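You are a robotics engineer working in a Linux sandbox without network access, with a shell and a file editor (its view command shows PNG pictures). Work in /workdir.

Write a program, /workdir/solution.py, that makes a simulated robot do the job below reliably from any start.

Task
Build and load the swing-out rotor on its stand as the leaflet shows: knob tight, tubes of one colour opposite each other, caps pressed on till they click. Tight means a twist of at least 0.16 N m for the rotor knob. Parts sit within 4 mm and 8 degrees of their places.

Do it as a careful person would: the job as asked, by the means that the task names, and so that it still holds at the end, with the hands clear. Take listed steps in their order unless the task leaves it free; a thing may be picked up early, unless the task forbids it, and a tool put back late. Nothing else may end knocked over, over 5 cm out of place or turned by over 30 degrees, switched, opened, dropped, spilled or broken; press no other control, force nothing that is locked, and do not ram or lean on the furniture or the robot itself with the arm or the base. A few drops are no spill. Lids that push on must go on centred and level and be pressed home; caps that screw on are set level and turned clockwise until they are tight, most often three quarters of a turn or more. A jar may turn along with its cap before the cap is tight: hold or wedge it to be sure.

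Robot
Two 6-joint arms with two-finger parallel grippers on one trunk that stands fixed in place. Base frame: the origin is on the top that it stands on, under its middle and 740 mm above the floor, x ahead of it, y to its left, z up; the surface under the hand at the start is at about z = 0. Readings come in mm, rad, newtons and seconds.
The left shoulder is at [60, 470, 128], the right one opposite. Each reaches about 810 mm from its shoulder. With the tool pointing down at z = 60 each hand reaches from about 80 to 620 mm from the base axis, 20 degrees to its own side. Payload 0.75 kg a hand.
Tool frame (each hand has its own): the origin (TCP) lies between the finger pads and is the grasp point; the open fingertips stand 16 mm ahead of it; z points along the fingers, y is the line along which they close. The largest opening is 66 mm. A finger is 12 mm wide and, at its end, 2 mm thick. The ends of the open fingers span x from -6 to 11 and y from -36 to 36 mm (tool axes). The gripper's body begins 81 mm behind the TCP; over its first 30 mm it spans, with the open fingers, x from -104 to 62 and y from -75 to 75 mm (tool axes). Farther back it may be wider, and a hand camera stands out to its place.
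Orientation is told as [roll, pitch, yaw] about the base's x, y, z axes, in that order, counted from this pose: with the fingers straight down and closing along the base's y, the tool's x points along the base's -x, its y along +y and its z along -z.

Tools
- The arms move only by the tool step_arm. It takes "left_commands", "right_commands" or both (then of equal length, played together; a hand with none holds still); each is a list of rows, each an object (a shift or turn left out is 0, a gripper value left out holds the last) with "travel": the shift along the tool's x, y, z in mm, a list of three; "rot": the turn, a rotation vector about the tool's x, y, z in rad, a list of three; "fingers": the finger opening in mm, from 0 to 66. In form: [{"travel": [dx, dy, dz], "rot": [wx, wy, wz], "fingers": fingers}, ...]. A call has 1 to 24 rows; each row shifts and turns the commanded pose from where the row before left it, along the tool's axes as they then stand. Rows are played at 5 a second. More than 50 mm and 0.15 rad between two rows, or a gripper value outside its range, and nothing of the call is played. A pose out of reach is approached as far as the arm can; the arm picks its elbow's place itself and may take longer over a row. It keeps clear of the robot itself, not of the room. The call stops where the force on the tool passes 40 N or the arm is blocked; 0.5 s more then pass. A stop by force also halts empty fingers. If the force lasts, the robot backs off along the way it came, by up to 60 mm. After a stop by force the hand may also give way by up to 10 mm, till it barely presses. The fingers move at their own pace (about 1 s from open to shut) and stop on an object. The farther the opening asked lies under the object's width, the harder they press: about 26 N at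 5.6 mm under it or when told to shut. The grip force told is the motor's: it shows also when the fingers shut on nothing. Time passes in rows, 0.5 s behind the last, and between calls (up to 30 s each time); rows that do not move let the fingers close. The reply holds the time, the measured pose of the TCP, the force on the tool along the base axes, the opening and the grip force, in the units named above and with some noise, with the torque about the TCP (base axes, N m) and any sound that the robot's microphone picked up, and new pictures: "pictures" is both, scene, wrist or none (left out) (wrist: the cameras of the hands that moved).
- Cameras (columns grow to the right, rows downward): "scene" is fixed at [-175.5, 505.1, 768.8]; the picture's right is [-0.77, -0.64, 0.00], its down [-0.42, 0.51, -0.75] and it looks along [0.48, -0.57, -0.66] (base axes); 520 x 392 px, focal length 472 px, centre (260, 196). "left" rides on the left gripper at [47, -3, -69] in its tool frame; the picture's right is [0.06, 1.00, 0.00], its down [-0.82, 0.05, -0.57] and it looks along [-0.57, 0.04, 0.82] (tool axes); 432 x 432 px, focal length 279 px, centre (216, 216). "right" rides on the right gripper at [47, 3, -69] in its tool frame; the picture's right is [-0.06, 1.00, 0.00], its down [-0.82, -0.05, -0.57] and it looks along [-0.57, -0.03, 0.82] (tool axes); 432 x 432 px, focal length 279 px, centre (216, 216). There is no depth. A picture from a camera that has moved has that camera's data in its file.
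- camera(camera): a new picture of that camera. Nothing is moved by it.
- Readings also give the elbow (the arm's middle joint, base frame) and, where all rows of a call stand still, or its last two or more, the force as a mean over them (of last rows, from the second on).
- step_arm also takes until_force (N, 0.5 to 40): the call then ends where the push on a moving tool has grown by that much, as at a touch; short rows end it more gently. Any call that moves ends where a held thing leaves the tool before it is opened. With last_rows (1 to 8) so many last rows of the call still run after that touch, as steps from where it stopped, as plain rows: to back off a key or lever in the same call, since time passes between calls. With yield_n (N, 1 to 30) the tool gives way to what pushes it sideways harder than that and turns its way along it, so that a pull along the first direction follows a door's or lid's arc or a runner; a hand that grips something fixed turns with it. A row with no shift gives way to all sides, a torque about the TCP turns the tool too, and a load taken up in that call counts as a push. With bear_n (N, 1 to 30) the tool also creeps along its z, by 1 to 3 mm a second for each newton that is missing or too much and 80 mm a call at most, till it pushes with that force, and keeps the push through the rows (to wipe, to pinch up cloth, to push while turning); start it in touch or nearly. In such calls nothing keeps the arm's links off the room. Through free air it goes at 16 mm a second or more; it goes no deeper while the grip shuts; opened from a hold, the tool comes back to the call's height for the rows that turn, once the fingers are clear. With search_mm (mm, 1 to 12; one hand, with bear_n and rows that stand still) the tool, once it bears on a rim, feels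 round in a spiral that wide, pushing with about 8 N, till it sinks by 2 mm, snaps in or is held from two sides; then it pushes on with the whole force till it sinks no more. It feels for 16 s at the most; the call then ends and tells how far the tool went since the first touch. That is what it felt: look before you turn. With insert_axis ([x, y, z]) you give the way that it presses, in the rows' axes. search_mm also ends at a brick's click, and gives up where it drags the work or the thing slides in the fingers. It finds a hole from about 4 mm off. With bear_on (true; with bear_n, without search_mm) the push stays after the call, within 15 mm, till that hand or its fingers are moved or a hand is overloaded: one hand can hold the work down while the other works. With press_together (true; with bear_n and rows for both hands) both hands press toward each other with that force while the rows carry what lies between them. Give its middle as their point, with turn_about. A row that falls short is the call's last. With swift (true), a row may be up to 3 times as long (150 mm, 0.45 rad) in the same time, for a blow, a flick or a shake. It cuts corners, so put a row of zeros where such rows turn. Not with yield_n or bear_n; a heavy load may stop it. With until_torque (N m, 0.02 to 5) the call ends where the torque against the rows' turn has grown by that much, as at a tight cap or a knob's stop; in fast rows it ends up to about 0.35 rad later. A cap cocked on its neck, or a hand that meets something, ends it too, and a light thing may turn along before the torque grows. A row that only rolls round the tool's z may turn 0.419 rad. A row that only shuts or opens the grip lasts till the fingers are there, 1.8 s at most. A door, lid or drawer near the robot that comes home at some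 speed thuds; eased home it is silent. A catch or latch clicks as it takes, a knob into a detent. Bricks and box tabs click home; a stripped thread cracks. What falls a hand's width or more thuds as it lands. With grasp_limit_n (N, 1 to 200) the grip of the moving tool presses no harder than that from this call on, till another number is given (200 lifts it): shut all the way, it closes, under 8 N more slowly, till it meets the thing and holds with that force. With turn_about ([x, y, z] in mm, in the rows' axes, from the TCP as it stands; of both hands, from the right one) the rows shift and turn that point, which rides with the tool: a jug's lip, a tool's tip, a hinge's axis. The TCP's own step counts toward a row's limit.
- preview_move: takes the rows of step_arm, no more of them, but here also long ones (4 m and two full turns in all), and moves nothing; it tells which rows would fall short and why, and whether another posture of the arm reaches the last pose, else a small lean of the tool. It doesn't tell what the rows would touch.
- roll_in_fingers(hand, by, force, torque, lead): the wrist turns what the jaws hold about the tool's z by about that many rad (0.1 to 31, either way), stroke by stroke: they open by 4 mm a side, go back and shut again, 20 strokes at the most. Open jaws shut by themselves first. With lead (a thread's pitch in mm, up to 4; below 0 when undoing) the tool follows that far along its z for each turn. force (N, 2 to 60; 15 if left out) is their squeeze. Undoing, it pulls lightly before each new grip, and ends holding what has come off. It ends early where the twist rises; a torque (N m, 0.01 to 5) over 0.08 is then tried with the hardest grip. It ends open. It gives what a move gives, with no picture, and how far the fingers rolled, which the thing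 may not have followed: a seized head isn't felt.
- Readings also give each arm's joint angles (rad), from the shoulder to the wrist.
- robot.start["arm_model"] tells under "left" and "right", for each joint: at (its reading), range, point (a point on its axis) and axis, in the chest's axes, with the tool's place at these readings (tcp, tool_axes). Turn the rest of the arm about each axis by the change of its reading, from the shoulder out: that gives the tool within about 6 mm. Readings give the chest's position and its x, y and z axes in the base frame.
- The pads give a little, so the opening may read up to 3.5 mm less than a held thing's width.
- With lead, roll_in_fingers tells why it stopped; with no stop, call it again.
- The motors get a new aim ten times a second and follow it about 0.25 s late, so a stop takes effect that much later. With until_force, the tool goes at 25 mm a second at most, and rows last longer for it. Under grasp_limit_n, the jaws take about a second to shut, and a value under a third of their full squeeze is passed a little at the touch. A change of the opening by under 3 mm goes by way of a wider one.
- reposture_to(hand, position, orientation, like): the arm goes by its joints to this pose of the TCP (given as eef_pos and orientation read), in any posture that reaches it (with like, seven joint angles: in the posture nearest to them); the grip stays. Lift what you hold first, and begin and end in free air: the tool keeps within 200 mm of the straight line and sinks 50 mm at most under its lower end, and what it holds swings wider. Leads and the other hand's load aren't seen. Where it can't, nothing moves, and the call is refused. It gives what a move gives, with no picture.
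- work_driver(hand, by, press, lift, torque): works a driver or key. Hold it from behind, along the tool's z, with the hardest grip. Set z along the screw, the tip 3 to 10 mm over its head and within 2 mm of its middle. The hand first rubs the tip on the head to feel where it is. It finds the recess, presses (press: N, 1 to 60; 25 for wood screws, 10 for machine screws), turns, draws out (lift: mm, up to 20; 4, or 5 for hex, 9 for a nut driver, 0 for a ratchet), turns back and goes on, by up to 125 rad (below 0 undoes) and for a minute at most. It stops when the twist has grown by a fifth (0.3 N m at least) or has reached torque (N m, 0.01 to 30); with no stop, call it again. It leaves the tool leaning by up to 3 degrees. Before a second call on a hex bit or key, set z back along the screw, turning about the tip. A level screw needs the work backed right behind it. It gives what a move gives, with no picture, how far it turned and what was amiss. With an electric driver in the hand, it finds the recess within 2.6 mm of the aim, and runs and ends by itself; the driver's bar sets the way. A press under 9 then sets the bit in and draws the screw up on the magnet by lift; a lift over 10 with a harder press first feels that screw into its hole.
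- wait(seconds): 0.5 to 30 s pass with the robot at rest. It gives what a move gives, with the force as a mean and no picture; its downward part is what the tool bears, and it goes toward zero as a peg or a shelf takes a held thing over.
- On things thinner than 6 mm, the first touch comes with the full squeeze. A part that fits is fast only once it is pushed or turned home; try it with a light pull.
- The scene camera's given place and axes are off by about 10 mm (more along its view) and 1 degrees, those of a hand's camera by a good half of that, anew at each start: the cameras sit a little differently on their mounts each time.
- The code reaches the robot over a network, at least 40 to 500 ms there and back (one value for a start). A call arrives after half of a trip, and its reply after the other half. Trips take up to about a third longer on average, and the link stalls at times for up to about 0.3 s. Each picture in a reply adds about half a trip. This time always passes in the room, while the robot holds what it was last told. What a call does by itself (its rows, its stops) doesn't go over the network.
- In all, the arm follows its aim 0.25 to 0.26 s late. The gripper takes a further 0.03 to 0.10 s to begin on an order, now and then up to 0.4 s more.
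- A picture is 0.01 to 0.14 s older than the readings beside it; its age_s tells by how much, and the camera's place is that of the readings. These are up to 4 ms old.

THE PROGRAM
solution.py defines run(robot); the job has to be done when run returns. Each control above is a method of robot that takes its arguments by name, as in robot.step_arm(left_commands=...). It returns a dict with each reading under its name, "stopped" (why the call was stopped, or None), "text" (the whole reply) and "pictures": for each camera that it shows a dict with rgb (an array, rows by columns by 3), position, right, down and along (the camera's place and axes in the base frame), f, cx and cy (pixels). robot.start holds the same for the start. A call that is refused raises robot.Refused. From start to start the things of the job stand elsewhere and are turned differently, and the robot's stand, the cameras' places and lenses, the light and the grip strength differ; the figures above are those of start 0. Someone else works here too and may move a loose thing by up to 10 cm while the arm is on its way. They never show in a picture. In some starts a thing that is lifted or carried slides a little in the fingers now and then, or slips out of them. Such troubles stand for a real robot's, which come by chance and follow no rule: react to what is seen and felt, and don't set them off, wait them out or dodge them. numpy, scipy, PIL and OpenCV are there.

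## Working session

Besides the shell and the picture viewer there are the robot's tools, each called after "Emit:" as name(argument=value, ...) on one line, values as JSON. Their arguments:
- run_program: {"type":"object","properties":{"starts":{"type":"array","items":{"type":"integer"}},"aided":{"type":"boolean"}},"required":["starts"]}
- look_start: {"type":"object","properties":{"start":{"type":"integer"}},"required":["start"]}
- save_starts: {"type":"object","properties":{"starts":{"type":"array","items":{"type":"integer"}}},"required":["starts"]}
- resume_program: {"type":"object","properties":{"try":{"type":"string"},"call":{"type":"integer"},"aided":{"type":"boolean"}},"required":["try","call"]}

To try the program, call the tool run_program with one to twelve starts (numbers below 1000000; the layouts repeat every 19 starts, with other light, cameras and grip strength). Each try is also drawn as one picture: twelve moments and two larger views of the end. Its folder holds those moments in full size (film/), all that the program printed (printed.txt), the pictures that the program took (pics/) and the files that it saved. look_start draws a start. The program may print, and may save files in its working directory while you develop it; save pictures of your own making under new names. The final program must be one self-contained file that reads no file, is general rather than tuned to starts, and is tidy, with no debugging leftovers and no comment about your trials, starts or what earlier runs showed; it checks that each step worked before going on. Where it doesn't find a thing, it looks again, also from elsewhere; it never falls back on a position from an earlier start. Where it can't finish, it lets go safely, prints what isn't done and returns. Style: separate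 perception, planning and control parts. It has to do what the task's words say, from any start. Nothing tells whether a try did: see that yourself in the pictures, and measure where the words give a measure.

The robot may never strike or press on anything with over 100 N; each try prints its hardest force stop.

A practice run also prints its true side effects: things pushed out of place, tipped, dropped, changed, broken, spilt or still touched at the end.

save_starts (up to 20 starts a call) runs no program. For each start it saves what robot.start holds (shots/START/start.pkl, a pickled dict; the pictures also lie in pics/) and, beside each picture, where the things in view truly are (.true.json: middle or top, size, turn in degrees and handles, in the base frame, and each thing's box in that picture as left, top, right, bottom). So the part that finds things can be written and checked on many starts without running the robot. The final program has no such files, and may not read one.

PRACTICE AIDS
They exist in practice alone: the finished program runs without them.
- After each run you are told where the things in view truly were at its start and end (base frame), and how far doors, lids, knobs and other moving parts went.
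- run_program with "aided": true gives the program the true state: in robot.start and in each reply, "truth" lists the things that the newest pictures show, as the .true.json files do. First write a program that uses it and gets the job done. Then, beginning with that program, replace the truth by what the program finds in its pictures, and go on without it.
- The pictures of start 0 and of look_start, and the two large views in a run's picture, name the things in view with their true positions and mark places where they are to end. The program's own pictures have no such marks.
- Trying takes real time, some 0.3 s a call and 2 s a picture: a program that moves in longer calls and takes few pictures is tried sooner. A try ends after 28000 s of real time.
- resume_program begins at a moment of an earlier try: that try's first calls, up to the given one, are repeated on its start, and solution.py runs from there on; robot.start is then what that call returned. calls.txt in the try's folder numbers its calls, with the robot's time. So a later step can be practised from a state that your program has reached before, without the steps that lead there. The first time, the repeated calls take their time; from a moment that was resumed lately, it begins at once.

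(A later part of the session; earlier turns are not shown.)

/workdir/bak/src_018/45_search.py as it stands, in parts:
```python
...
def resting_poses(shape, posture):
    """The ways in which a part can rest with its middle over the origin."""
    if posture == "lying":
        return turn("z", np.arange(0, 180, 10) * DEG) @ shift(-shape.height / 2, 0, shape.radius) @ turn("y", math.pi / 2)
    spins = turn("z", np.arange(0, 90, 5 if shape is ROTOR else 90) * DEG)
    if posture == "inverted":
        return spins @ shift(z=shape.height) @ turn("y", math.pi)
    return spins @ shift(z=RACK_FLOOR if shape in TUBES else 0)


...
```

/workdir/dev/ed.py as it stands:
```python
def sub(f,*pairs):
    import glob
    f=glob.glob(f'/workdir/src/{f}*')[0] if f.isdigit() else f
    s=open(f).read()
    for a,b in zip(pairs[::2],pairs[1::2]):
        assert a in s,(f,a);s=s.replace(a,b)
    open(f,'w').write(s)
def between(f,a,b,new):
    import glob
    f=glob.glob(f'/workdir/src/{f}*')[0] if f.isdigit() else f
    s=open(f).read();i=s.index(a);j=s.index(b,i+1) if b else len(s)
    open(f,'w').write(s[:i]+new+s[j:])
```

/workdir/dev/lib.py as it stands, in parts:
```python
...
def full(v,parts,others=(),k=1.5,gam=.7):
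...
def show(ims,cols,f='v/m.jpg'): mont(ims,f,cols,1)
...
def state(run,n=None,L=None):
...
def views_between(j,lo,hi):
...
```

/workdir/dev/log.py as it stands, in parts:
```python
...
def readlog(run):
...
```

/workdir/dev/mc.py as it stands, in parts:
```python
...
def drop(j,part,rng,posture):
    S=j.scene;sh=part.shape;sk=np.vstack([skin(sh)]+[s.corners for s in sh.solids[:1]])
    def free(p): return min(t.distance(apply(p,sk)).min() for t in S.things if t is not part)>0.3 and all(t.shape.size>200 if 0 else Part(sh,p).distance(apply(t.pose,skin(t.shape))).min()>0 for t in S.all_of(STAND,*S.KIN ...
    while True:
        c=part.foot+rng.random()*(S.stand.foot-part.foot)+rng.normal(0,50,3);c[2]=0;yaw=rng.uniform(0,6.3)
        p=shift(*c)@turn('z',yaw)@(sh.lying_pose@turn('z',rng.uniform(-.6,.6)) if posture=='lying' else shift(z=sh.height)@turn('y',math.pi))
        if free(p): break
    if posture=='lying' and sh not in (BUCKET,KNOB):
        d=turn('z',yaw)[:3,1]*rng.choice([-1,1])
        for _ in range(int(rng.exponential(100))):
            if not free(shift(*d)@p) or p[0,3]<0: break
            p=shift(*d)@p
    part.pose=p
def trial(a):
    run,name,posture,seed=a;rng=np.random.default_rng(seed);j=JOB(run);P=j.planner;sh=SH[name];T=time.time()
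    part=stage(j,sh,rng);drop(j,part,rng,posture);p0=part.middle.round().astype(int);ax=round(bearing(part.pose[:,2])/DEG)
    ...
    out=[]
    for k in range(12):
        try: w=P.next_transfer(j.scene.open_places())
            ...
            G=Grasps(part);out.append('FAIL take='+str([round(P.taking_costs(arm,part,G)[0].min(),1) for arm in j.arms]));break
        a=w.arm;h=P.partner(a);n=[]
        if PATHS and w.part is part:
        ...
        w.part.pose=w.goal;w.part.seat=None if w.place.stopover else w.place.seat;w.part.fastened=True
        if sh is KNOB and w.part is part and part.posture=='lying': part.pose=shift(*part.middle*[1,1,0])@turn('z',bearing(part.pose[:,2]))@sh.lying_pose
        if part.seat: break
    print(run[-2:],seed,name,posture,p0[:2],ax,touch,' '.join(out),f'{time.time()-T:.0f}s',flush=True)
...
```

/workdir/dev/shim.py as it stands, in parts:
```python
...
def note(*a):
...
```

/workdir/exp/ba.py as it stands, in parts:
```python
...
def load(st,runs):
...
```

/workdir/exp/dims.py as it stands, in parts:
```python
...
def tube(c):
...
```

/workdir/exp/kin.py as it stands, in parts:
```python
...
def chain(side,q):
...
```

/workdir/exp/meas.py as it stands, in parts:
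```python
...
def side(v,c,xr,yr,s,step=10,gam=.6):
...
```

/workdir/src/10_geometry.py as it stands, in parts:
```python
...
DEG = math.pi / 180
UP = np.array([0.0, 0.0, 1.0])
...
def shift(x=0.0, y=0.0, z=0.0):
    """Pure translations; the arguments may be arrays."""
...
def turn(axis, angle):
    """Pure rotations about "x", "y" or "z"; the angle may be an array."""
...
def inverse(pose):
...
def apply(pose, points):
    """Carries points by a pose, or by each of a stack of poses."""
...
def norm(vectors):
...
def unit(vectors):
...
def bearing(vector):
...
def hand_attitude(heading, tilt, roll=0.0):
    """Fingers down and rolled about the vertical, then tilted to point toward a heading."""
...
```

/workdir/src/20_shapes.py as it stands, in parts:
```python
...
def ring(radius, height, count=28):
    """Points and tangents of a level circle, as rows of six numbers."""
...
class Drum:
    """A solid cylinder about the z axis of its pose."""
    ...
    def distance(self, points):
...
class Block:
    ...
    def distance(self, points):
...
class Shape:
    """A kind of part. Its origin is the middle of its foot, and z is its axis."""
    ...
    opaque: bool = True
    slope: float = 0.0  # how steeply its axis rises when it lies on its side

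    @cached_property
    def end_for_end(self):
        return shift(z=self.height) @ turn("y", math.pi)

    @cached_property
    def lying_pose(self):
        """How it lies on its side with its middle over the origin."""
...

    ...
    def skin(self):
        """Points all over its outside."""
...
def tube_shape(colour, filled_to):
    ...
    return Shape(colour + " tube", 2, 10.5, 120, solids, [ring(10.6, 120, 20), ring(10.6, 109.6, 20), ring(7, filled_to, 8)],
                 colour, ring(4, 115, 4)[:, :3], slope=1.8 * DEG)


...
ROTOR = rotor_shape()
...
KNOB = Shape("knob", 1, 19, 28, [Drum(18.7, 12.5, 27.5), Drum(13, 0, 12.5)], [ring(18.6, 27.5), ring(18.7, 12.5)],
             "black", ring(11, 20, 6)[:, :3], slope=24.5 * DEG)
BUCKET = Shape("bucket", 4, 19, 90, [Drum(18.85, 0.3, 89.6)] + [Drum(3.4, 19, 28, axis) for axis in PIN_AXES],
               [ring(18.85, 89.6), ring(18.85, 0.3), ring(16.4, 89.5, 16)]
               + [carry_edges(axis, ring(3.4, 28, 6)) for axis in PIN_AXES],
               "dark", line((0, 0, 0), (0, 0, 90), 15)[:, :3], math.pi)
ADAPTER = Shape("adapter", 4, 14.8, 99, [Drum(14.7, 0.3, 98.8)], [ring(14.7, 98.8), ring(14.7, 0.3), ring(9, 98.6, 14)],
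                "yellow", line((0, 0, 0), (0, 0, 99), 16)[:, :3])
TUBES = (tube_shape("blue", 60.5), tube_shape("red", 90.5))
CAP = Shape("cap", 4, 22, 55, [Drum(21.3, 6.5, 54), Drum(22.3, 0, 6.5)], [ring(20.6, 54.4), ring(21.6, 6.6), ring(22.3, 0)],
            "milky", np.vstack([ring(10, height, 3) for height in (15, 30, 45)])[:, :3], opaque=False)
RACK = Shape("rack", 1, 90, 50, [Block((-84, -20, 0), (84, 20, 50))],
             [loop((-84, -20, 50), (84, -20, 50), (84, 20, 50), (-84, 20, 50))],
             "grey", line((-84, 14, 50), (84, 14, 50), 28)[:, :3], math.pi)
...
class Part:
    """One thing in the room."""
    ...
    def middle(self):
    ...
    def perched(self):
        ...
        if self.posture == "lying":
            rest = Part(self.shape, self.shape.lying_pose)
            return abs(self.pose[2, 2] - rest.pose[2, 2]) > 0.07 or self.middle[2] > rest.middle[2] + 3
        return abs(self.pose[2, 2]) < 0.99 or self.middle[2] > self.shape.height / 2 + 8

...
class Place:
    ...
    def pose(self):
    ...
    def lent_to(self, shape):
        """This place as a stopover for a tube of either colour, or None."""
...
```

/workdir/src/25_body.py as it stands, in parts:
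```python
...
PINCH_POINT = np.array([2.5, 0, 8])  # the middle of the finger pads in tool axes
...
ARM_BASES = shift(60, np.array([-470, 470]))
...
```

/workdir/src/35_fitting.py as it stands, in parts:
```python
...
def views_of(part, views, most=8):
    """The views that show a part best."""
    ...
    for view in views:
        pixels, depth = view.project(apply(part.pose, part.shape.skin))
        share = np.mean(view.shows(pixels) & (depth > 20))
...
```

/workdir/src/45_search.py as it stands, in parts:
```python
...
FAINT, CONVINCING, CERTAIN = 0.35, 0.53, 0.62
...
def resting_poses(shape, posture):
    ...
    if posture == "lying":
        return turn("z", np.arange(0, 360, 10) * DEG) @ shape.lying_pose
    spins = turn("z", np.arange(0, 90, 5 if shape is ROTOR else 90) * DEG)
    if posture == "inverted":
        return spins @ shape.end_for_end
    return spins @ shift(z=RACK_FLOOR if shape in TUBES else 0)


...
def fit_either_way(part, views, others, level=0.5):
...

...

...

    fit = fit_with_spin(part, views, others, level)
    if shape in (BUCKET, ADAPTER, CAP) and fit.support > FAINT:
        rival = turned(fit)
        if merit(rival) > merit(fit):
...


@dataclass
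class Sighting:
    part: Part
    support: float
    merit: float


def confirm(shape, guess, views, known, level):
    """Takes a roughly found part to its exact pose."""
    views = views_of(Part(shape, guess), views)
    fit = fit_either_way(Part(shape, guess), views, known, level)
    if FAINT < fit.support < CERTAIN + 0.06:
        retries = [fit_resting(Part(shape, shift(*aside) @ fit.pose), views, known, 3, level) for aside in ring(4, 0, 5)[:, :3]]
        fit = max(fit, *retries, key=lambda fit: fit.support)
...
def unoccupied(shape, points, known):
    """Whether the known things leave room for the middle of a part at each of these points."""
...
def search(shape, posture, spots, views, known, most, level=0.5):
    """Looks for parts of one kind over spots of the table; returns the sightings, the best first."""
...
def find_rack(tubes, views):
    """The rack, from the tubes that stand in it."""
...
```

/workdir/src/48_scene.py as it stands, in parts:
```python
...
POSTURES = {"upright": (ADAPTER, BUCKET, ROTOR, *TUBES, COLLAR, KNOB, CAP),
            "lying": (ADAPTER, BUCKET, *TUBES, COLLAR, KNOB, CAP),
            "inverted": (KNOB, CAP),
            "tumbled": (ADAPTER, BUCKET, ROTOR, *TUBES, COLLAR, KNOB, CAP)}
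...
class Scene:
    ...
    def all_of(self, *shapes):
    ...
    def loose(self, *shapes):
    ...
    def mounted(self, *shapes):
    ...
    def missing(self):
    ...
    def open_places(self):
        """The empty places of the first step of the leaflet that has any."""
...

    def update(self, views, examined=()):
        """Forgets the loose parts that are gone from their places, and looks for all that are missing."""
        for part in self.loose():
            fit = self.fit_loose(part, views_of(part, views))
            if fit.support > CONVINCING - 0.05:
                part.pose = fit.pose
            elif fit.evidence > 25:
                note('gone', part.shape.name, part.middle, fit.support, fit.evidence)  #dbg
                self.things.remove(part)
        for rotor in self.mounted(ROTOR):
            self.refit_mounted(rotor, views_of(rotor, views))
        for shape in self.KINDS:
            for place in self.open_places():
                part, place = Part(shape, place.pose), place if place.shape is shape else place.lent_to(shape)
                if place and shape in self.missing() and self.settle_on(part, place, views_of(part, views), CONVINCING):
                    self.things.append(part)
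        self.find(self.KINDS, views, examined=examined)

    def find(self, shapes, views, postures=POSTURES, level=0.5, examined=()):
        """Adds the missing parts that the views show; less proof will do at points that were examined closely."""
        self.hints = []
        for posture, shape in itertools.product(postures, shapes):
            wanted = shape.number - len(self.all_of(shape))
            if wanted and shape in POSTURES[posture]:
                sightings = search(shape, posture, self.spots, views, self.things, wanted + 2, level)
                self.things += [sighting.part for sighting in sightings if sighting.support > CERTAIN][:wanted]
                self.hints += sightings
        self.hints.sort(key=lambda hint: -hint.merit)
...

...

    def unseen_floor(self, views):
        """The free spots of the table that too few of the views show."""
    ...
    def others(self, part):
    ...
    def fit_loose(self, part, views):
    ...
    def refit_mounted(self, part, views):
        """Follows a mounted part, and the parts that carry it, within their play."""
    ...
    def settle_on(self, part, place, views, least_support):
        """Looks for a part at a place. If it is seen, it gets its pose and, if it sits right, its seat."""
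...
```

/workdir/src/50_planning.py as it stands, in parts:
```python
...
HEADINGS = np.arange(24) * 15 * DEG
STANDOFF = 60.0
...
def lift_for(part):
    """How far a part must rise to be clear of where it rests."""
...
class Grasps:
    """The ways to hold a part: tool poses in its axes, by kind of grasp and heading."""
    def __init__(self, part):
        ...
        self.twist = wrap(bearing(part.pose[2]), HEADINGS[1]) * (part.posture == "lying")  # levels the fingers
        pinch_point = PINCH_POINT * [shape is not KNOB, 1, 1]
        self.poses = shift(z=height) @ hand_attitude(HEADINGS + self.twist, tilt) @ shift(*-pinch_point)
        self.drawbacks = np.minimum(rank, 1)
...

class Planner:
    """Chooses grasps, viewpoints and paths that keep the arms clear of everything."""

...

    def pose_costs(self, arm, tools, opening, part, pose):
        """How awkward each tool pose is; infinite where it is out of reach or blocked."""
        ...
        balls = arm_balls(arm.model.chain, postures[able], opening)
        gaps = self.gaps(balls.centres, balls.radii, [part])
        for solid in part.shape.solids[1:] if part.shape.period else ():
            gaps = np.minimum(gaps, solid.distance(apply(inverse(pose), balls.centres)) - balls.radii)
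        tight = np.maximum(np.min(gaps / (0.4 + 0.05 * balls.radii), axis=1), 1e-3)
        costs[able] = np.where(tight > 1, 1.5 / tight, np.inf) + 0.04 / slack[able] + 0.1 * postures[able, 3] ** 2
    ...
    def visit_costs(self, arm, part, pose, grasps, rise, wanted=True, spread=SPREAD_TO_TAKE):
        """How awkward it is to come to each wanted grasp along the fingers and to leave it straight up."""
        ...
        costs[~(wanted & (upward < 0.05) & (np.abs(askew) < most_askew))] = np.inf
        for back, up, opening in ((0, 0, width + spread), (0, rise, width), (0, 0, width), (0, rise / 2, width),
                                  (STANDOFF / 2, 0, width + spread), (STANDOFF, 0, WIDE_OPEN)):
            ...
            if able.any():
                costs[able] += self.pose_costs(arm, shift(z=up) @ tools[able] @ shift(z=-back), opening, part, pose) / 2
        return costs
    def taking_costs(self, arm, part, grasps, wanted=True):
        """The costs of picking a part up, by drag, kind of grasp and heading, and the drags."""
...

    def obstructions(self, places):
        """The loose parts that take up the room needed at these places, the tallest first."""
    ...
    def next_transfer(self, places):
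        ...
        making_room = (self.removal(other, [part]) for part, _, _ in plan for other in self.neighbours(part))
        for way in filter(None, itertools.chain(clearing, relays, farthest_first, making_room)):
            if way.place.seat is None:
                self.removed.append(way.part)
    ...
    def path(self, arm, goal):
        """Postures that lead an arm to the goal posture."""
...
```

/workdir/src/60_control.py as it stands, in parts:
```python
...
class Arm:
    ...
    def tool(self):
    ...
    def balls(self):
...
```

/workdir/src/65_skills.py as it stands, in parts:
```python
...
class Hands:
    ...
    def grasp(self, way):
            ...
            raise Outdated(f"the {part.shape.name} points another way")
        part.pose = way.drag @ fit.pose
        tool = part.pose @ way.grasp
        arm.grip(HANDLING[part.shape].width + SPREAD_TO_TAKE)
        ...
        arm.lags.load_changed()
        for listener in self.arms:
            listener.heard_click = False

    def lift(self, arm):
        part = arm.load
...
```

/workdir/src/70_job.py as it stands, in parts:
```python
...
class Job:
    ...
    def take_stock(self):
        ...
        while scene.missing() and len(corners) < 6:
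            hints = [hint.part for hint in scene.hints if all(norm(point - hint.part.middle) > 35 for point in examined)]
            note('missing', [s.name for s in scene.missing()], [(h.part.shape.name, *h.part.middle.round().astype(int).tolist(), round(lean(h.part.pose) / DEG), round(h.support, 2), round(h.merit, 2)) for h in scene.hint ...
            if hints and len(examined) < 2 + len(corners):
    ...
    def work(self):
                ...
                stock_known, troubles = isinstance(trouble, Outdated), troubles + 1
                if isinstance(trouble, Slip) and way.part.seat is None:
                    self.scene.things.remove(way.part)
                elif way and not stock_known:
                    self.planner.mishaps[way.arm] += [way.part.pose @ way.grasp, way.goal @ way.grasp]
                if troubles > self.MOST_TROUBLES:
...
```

```bash
cd /workdir; export OMP_NUM_THREADS=1; cat > /tmp/e.py <<'E'
exec(open('/workdir/dev/ed.py').read())
sub('20','''    slope: float = 0.0  # how steeply its axis rises when it lies on its side''','''    slopes: tuple = (0.0,)  # how steeply its axis may rise when it lies on its side
    waist: float = 0.5  # the share of its height about which it looks most alike when turned end for end''',
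'''return shift(z=self.height) @ turn("y", math.pi)''','''return shift(z=2 * self.waist * self.height) @ turn("y", math.pi)''',
'slope=1.8 * DEG','slopes=(1.8 * DEG,)','slope=24.5 * DEG','slopes=(0, 24.5 * DEG), waist=0.71',
'''            rest = Part(self.shape, self.shape.lying_pose)
            return abs(self.pose[2, 2] - rest.pose[2, 2]) > 0.07 or self.middle[2] > rest.middle[2] + 3
''','''            rests = [Part(self.shape, pose) for pose in self.shape.lying_poses]
            return all(abs(self.pose[2, 2] - rest.pose[2, 2]) > 0.07 or self.middle[2] > rest.middle[2] + 3 for rest in rests)
''')
between('20','    def lying_pose(self):','    @cached_property\n    def skin','''    def lying_poses(self):
        """How it can lie on its side with its middle over the origin."""
        poses = turn("y", math.pi / 2 - np.array(self.slopes)) @ shift(z=-self.height / 2)
        return shift(z=-apply(poses, np.vstack(self.edges)[:, :3])[..., 2].min(axis=1)) @ poses

''')
sub('45','''        return turn("z", np.arange(0, 360, 10) * DEG) @ shape.lying_pose
''','''        return np.concatenate([turn("z", np.arange(0, 360, 10) * DEG) @ pose for pose in shape.lying_poses])
''','''    if shape in (BUCKET, ADAPTER, CAP) and fit.support > FAINT:
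''','''    if fit.support > FAINT and (shape in (BUCKET, ADAPTER, CAP) or shape is KNOB and (part.posture == "lying" or part.perched)):
''')
between('48','    def update(','    def find(','''    def update(self, views, examined=()):
        """Forgets the loose parts that are not clearly seen in their places, and looks for all that are missing."""
        doubted = []
        for part in self.loose():
            fit = self.fit_loose(part, views_of(part, views))
            if fit.evidence > 25:
                part.pose = fit.pose
                if fit.support < CERTAIN:
                    note('gone', part.shape.name, part.middle, fit.support, fit.evidence)  #dbg
                    self.things.remove(part)
                    doubted += [part] * bool(fit.support > CONVINCING - 0.05)
        for rotor in self.mounted(ROTOR):
            self.refit_mounted(rotor, views_of(rotor, views))
        for shape in self.KINDS:
            for place in self.open_places():
                part, place = Part(shape, place.pose), place if place.shape is shape else place.lent_to(shape)
                if place and shape in self.missing() and self.settle_on(part, place, views_of(part, views), CONVINCING):
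                    self.things.append(part)
        self.find(self.KINDS, views)
        for hint in self.hints:
            if hint.support > CONVINCING and any(norm(point - hint.part.middle) < 40 for point in examined):
                doubted.append(hint.part)
        for part in filter(self.could_be, doubted):
            self.things.append(part)
        self.follow_rack(views)

''')
between('48','    def find(','    def unseen_floor','''    def find(self, shapes, views, postures=POSTURES, level=0.5):
        """Adds the missing parts that the views show for certain, and keeps the other sightings as hints."""
        self.hints = []
        for posture, shape in itertools.product(postures, shapes):
            wanted = shape.number - len(self.all_of(shape))
            if wanted and shape in POSTURES[posture]:
                sightings = search(shape, posture, self.spots, views, self.things, wanted + 2, level)
                for part in filter(self.could_be, (sighting.part for sighting in sightings if sighting.support > CERTAIN)):
                    self.things.append(part)
                self.hints += sightings
        self.hints.sort(key=lambda hint: -hint.merit)

    def could_be(self, part):
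        """Whether such a part is missing and the known things leave room for it."""
        return part.shape in self.missing() and unoccupied(part.shape, part.middle, self.things)

    def follow_rack(self, views):
        racked = [tube for tube in self.loose(*TUBES) if tube.posture == "upright" and not tube.perched]
        if any(all(rack.distance(tube.foot) > 0 for rack in self.all_of(RACK)) for tube in racked) or len(racked) == 4:
            self.things[:] = [thing for thing in self.things if thing.shape is not RACK] + [find_rack(racked, views)]

''')
sub('70','''hints = [hint.part for hint in scene.hints if all(''','''hints = [hint.part for hint in scene.hints
                     if scene.could_be(hint.part) and all(''',
'''                if isinstance(trouble, Slip) and way.part.seat is None:
                    self.scene.things.remove(way.part)
                elif way and not stock_known:
''','''                if way and not way.part.fastened and (isinstance(trouble, Slip) or way.part.seat):
                    self.scene.things.remove(way.part)
                if way and not isinstance(trouble, (Slip, Outdated)):
''')
sub('65','''        for listener in self.arms:
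            listener.heard_click = False
''','','''        part.pose = way.drag @ fit.pose
''','''        for listener in self.arms:
            listener.heard_click = False
        part.pose = way.drag @ fit.pose
''')
sub('50','''        pinch_point = PINCH_POINT * [shape is not KNOB, 1, 1]
''','''        pinch_point = PINCH_POINT * [shape is not KNOB, 1, 1] + 3 * UP * (shape in TUBES and part.posture == "lying")
''')
sub('dev/mc.py','skin(sh)','sh.skin','skin(t.shape)','t.shape.skin',"(sh.lying_pose@turn","(sh.lying_poses[rng.integers(len(sh.slopes))]@turn","@sh.lying_pose\n","@sh.lying_poses[0]\n")
E
python /tmp/e.py; python /tmp/t.py | cut -c1-120; cat > /tmp/t4.py <<'E'
exec(open('/workdir/dev/plan.py').read())
for run,n in (('020_start67',1174),('020_start73',1232),('020_start74',530),('020_start68',1629),('019_start57',616)):
    f=f'exp/stuck_{run}.pkl'
    if not os.path.exists(f): L=readlog(run);pickle.dump([(None,None,e[2]) if i in(0,n) else None for i,e in enumerate(L[:n+1])],open(f,'wb'))
    j=state(run,n,pickle.load(open(f,'rb')));p=[p for p in j.scene.loose(*[q.shape for q in j.scene.open_places()]) if p.posture=='lying'][0];G=Grasps(p)
    print(run,p.shape.name,p.middle,p.pose[:3,2],p.perched,[j.planner.taking_costs(a,p,G)[0].min() for a in j.arms])
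    if hasattr(j.planner,'shove'):
        t=time.time();s=j.planner.shove(p);print('  ',s and (s.arm.side,s.cost,s.stroke,s.tool[:3,2],s.tool[:3,3]),time.time()-t)
E
python /tmp/t4.py
```

```text
020_start68 79 0 upr 0.76 0.70 t0 inv 0.78 0.72 t4 lyi 0.62 0.57 t24 tum 0.78 0.72 t6
020_start68 260 180 upr 0.51 0.32 t0 inv 0.82 0.51 t180 lyi 0.67 0.49 t63 tum 0.77 0.52 t179
020_start68 363 90 upr 0.55 0.46 t0 inv 0.56 0.47 t5 lyi 0.76 0.68 t90 tum 0.49 0.43 t174
020_start68 475 90 upr 0.55 0.36 t0 inv 0.56 0.33 t169 lyi 0.77 0.62 t91 tum 0.79 0.63 t89
020_start68 563 90 upr 0.57 0.36 t0 inv 0.62 0.37 t176 lyi 0.80 0.59 t91 tum 0.83 0.64 t89
020_start68 668 180 upr 0.53 0.47 t0 inv 0.61 0.53 t159 lyi 0.48 0.42 t91 tum 0.76 0.66 t177
020_start68 756 180 upr 0.56 0.46 t0 inv 0.59 0.52 t157 lyi 0.45 0.39 t116 tum 0.73 0.63 t175
020_start70 191 63 upr 0.48 0.39 t0 inv 0.55 0.50 t156 lyi 0.75 0.70 t63
020_start70 370 0 upr 0.77 0.69 t0 inv 0.81 0.73 t5 lyi 0.63 0.56 t53 tum 0.63 0.56 t154
020_start74 79 0 upr 0.87 0.80 t0 inv 0.87 0.81 t1 lyi 0.48 0.44 t89 tum 0.87 0.81 t0
020_start74 348 90 upr 0.52 0.44 t0 inv 0.57 0.49 t174 lyi 0.73 0.65 t89 tum 0.59 0.46 t150
020_start67 272 0 upr 0.83 0.76 t0 inv 0.83 0.75 t3 lyi 0.64 0.58 t43 tum 0.66 0.60 t18
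019_start64 211 90 upr 0.53 0.48 t0 inv 0.60 0.54 t17 lyi 0.87 0.79 t90 tum 0.64 0.58 t134
020_start67 blue tube [380.91  65.37   9.09] [ 0.99 -0.16  0.03] False [np.float64(1.970836913664095), np.float64(3.9726285467752938)]
020_start73 blue tube [333.   -14.17   7.23] [0.97 0.23 0.08] False [np.float64(2.2410810575889766), np.float64(2.135240179966466)]
020_start74 knob [ 480.05 -150.87   18.99] [-0.38 -0.93 -0.  ] False [np.float64(inf), np.float64(4.222786804797581)]
020_start68 adapter [ 159.51 -471.26   13.71] [-0.38 -0.93  0.02] False [np.float64(inf), np.float64(inf)]
019_start57 bucket [ 433.19 -132.49   17.93] [0.05 1.   0.02] False [np.float64(inf), np.float64(inf)]
```

```bash
cd /workdir; export OMP_NUM_THREADS=1; cat > /tmp/t2.py <<'E'
exec(open('/workdir/dev/plan.py').read())
j=state('020_start68',1438);V=views_between(j,1360,1438);p=[p for p in j.scene.loose(ADAPTER) if p.posture=='lying'][0]
B=Part(Shape('b',1,100,22,[Drum(1,0,1)],[ring(102,0,60),ring(102,22,60),ring(68,22,40)],'dark',[]),ARM_BASES[0])
I=[full(v,[p,B],k=1) for v in views_of(p,V,3)];show(I,3)
E
python /tmp/t2.py; grep -h -i -o "'[^']*\(keeps\|itself\|own\|clear of\)[^']*'" runs/*/printed.txt | sed 's/[0-9]\+/N/g' | sort | uniq -c | sort -rn | head -5 | cut -c1-330
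```

```text
      1 'down'
```

View /workdir/v/m.jpg

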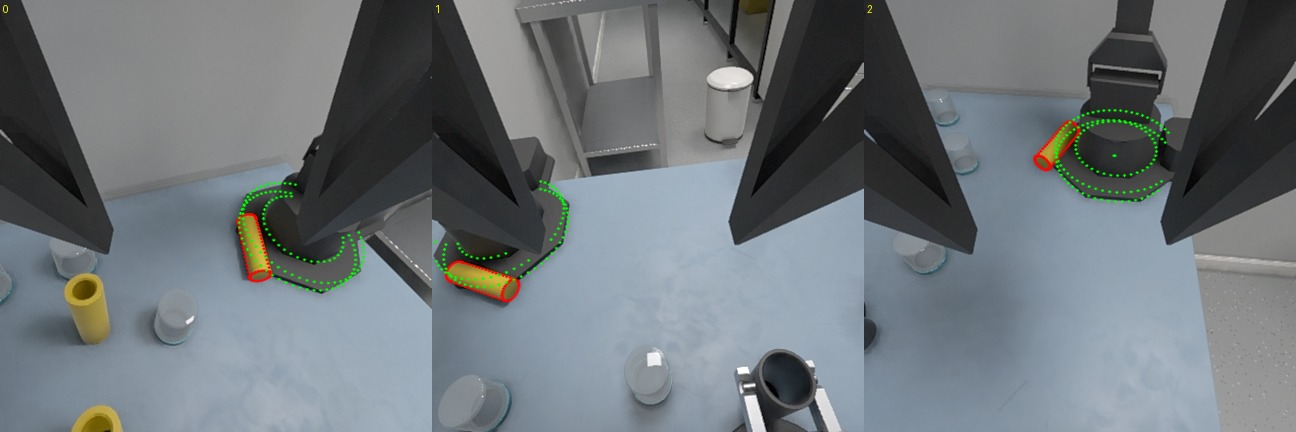

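```bash
cd /workdir; export OMP_NUM_THREADS=1; cat > /tmp/e.py <<'E'
exec(open('/workdir/dev/ed.py').read())
sub('45','return spins @ shape.end_for_end','return spins @ shift(z=shape.height) @ turn("y", math.pi)')
between('48','    def find(','    def could_be','''    def find(self, shapes, views, postures=POSTURES, level=0.5):
        """Adds the missing parts that the views show for certain, and keeps all sightings as hints."""
        self.hints = []
        for posture, shape in itertools.product(postures, shapes):
            wanted = shape.number - len(self.all_of(shape))
            if wanted and shape in POSTURES[posture]:
                sightings = search(shape, posture, self.spots, views, self.things, wanted + 2, level)
                unrivalled = CERTAIN + 0.1 * (shape is KNOB)  # the knob looks much alike in all postures
                self.admit(sighting.part for sighting in sightings if sighting.support > unrivalled)
                self.hints += sightings
        self.hints.sort(key=lambda hint: -hint.support)
        self.admit(hint.part for hint in self.hints if hint.support > CERTAIN)
        self.hints.sort(key=lambda hint: -hint.merit)

    def admit(self, parts):
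        for part in filter(self.could_be, parts):
            self.things.append(part)

''')
sub('48','''        for hint in self.hints:
            if hint.support > CONVINCING and any(norm(point - hint.part.middle) < 40 for point in examined):
                doubted.append(hint.part)
        for part in filter(self.could_be, doubted):
            self.things.append(part)
''','''        self.admit(doubted)
        self.admit(hint.part for hint in self.hints
                   if hint.support > CONVINCING and any(norm(point - hint.part.middle) < 40 for point in examined))
''')
sub('50','''class Planner:
''','''@dataclass
class Shove:
    """A way to push a part along the table with shut fingers."""

    arm: "Arm"
    part: Part
    tool: np.ndarray  # the tool's pose as the push begins
    stroke: np.ndarray
    cost: float


class Planner:
''',
'''    def obstructions(self, places):''','''    def shoves_along(self, part, direction, length):
        """The best way for each arm to push a part so far in one direction."""
        height = min(part.middle[2], 20) - 3
        behind = part.middle * [1, 1, 0] + height * UP - np.outer(np.arange(0, 100, 2), direction)
        behind = behind[np.argmax(part.distance(behind) > 15)]
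        attitudes = hand_attitude(*np.meshgrid(HEADINGS, np.arange(0, 80, 15) * DEG, HEADINGS[::6])).reshape(-1, 4, 4)
        tools, stroke = shift(*behind) @ attitudes @ shift(-3.5, 0, -13), (length + 10) * direction
        for arm in self.arms:
            costs = np.arccos(np.clip(-tools[:, 2, 2], -1, 1)) ** 2
            for share, back in ((0, 0), (1, 0), (0.5, 0), (0, STANDOFF / 2), (0, STANDOFF), (1, STANDOFF / 2), (1, STANDOFF)):
                able = np.isfinite(costs)
                costs[able] += self.pose_costs(arm, shift(*share * stroke) @ tools[able] @ shift(z=-back), 0, [part] * (share > 0)) / 2
            yield Shove(arm, part, tools[costs.argmin()], stroke, costs.min())

    def shove(self, part):
        """A way to push a part that cannot be gripped to where there is more room, or None."""
        if part.perched or part.posture == "upright" and part.shape.height > 60 or self.removed.count(part) >= self.MOST_REMOVALS:
            return None
        skin, found = apply(part.pose, part.shape.skin), []
        for direction, length in itertools.product(turn("z", bearing(part.pose[:, 2]) + HEADINGS[::3])[:, :3, 0], (25, 50, 80)):
            track = skin + np.linspace(0, length, 6)[:, None, None] * direction
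            room = np.min([thing.distance(track) for thing in self.scene.others(part)], axis=0)
            touching = np.sum(room < 0.5, axis=1)
            if touching.max() <= touching[0] + 1:
                moved = Part(part.shape, shift(*length * direction) @ part.pose)
                taking = min(self.visit_costs(arm, part, moved.pose, Grasps(moved).poses, lift_for(moved)).min() for arm in self.arms)
                outlook = min(taking, 20 - min(room[-1].mean() - room[0].mean(), 50) / 5)
                found += [replace(way, cost=way.cost + outlook) for way in self.shoves_along(part, direction, length)]
        return min((way for way in found if np.isfinite(way.cost)), key=lambda way: way.cost, default=None)

    def obstructions(self, places):''',
'''    def pose_costs(self, arm, tools, opening, part, pose):''','''    def pose_costs(self, arm, tools, opening, ignore, extra=()):''',
'''        gaps = self.gaps(balls.centres, balls.radii, [part])
        for solid in part.shape.solids[1:] if part.shape.period else ():
            gaps = np.minimum(gaps, solid.distance(apply(inverse(pose), balls.centres)) - balls.radii)
''','''        gaps = self.gaps(balls.centres, balls.radii, ignore, extra)
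''',
'''opening, part, pose) / 2''','''opening, [part], juts) / 2''',
'''        for back, up, opening in ((0, 0, width + spread)''','''        juts = [Part(replace(part.shape, solids=part.shape.solids[1:]), pose)] if part.shape.period else []
        for back, up, opening in ((0, 0, width + spread)''',
'''        for way in filter(None, itertools.chain(clearing, relays, farthest_first, making_room)):
            if way.place.seat is None:''','''        shoves = map(self.shove, self.obstructions(places) + [part for part, _, _ in plan])
        for way in filter(None, itertools.chain(clearing, relays, farthest_first, making_room, shoves)):
            if isinstance(way, Shove) or way.place.seat is None:''')
sub('dev/mc.py','''        a=w.arm;h=''','''        if isinstance(w,Shove): out.append(f'SHOVE{w.arm.side[0]}{w.stroke[:2].round()}{w.cost:.1f}');w.part.pose=shift(*w.stroke-10*unit(w.stroke))@w.part.pose;continue
        a=w.arm;h=''')
E
python /tmp/e.py; python /tmp/t4.py | grep -v ^0; time python dev/mc.py 0 30 bucket:lying adapter:lying blue_tube:lying cap:lying knob:lying collar:lying > /tmp/mc.txt; grep -E 'FAIL|SHOVE' /tmp/mc.txt | sed 's/np.float64//g' | cut -c1-230; wc -l /tmp/mc.txt
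```

```text
   ('left', np.float64(1.6931018205898947), array([-88.81,  14.6 ,   0.  ]), array([-0.  , -0.26, -0.97]), array([455.91,  59.79,  17.74])) 4.763530254364014
   ('left', np.float64(2.369571748905937), array([-14.02,  58.34,   0.  ]), array([-0.  , -0.26, -0.97]), array([335.11, -34.14,  16.79])) 6.187565565109253
   ('right', np.float64(22.015588473465094), array([-32.25, -13.59,   0.  ]), array([-0.  ,  0.26, -0.97]), array([ 507.88, -141.03,   28.55])) 2.1970291137695312
   None 1.2750835418701172
   ('right', np.float64(21.78963158804678), array([ 1.58, 34.96,  0.  ]), array([-0.  ,  0.26, -0.97]), array([ 426.98, -195.8 ,   27.49])) 1.09096360206604
Still running in the background as job /tmp/bash_jobs.1000/7d0927680d47 (pid 7423).
```

```bash
cd /workdir; ls; ls /tmp/bash_jobs.1000/7d0927680d47; cat /tmp/bash_jobs.1000/7d0927680d47/rc; wc -l /tmp/mc.txt; grep -E 'FAIL|SHOVE' /tmp/mc.txt; wc -l src/*
```

```text
__pycache__
bak
build.sh
dev
exp
mont.py
pics
runs
shots
solution.py
src
start0
tagm.py
v
pid
stderr
stdout
waiter
56 /tmp/mc.txt
55 28 bucket lying [ 471 -144] 26 ['bucket'] FAIL take=[np.float64(inf), np.float64(inf)] 21s
    18 src/00_head.py
   173 src/10_geometry.py
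   301 src/20_shapes.py
    51 src/25_body.py
   143 src/30_views.py
   119 src/35_fitting.py
   163 src/40_calibration.py
   319 src/45_search.py
   248 src/48_scene.py
   438 src/50_planning.py
   197 src/60_control.py
   353 src/65_skills.py
   103 src/70_job.py
  2626 totalcat: /tmp/bash_jobs.1000/7d0927680d47/rc: No such file or directory
```

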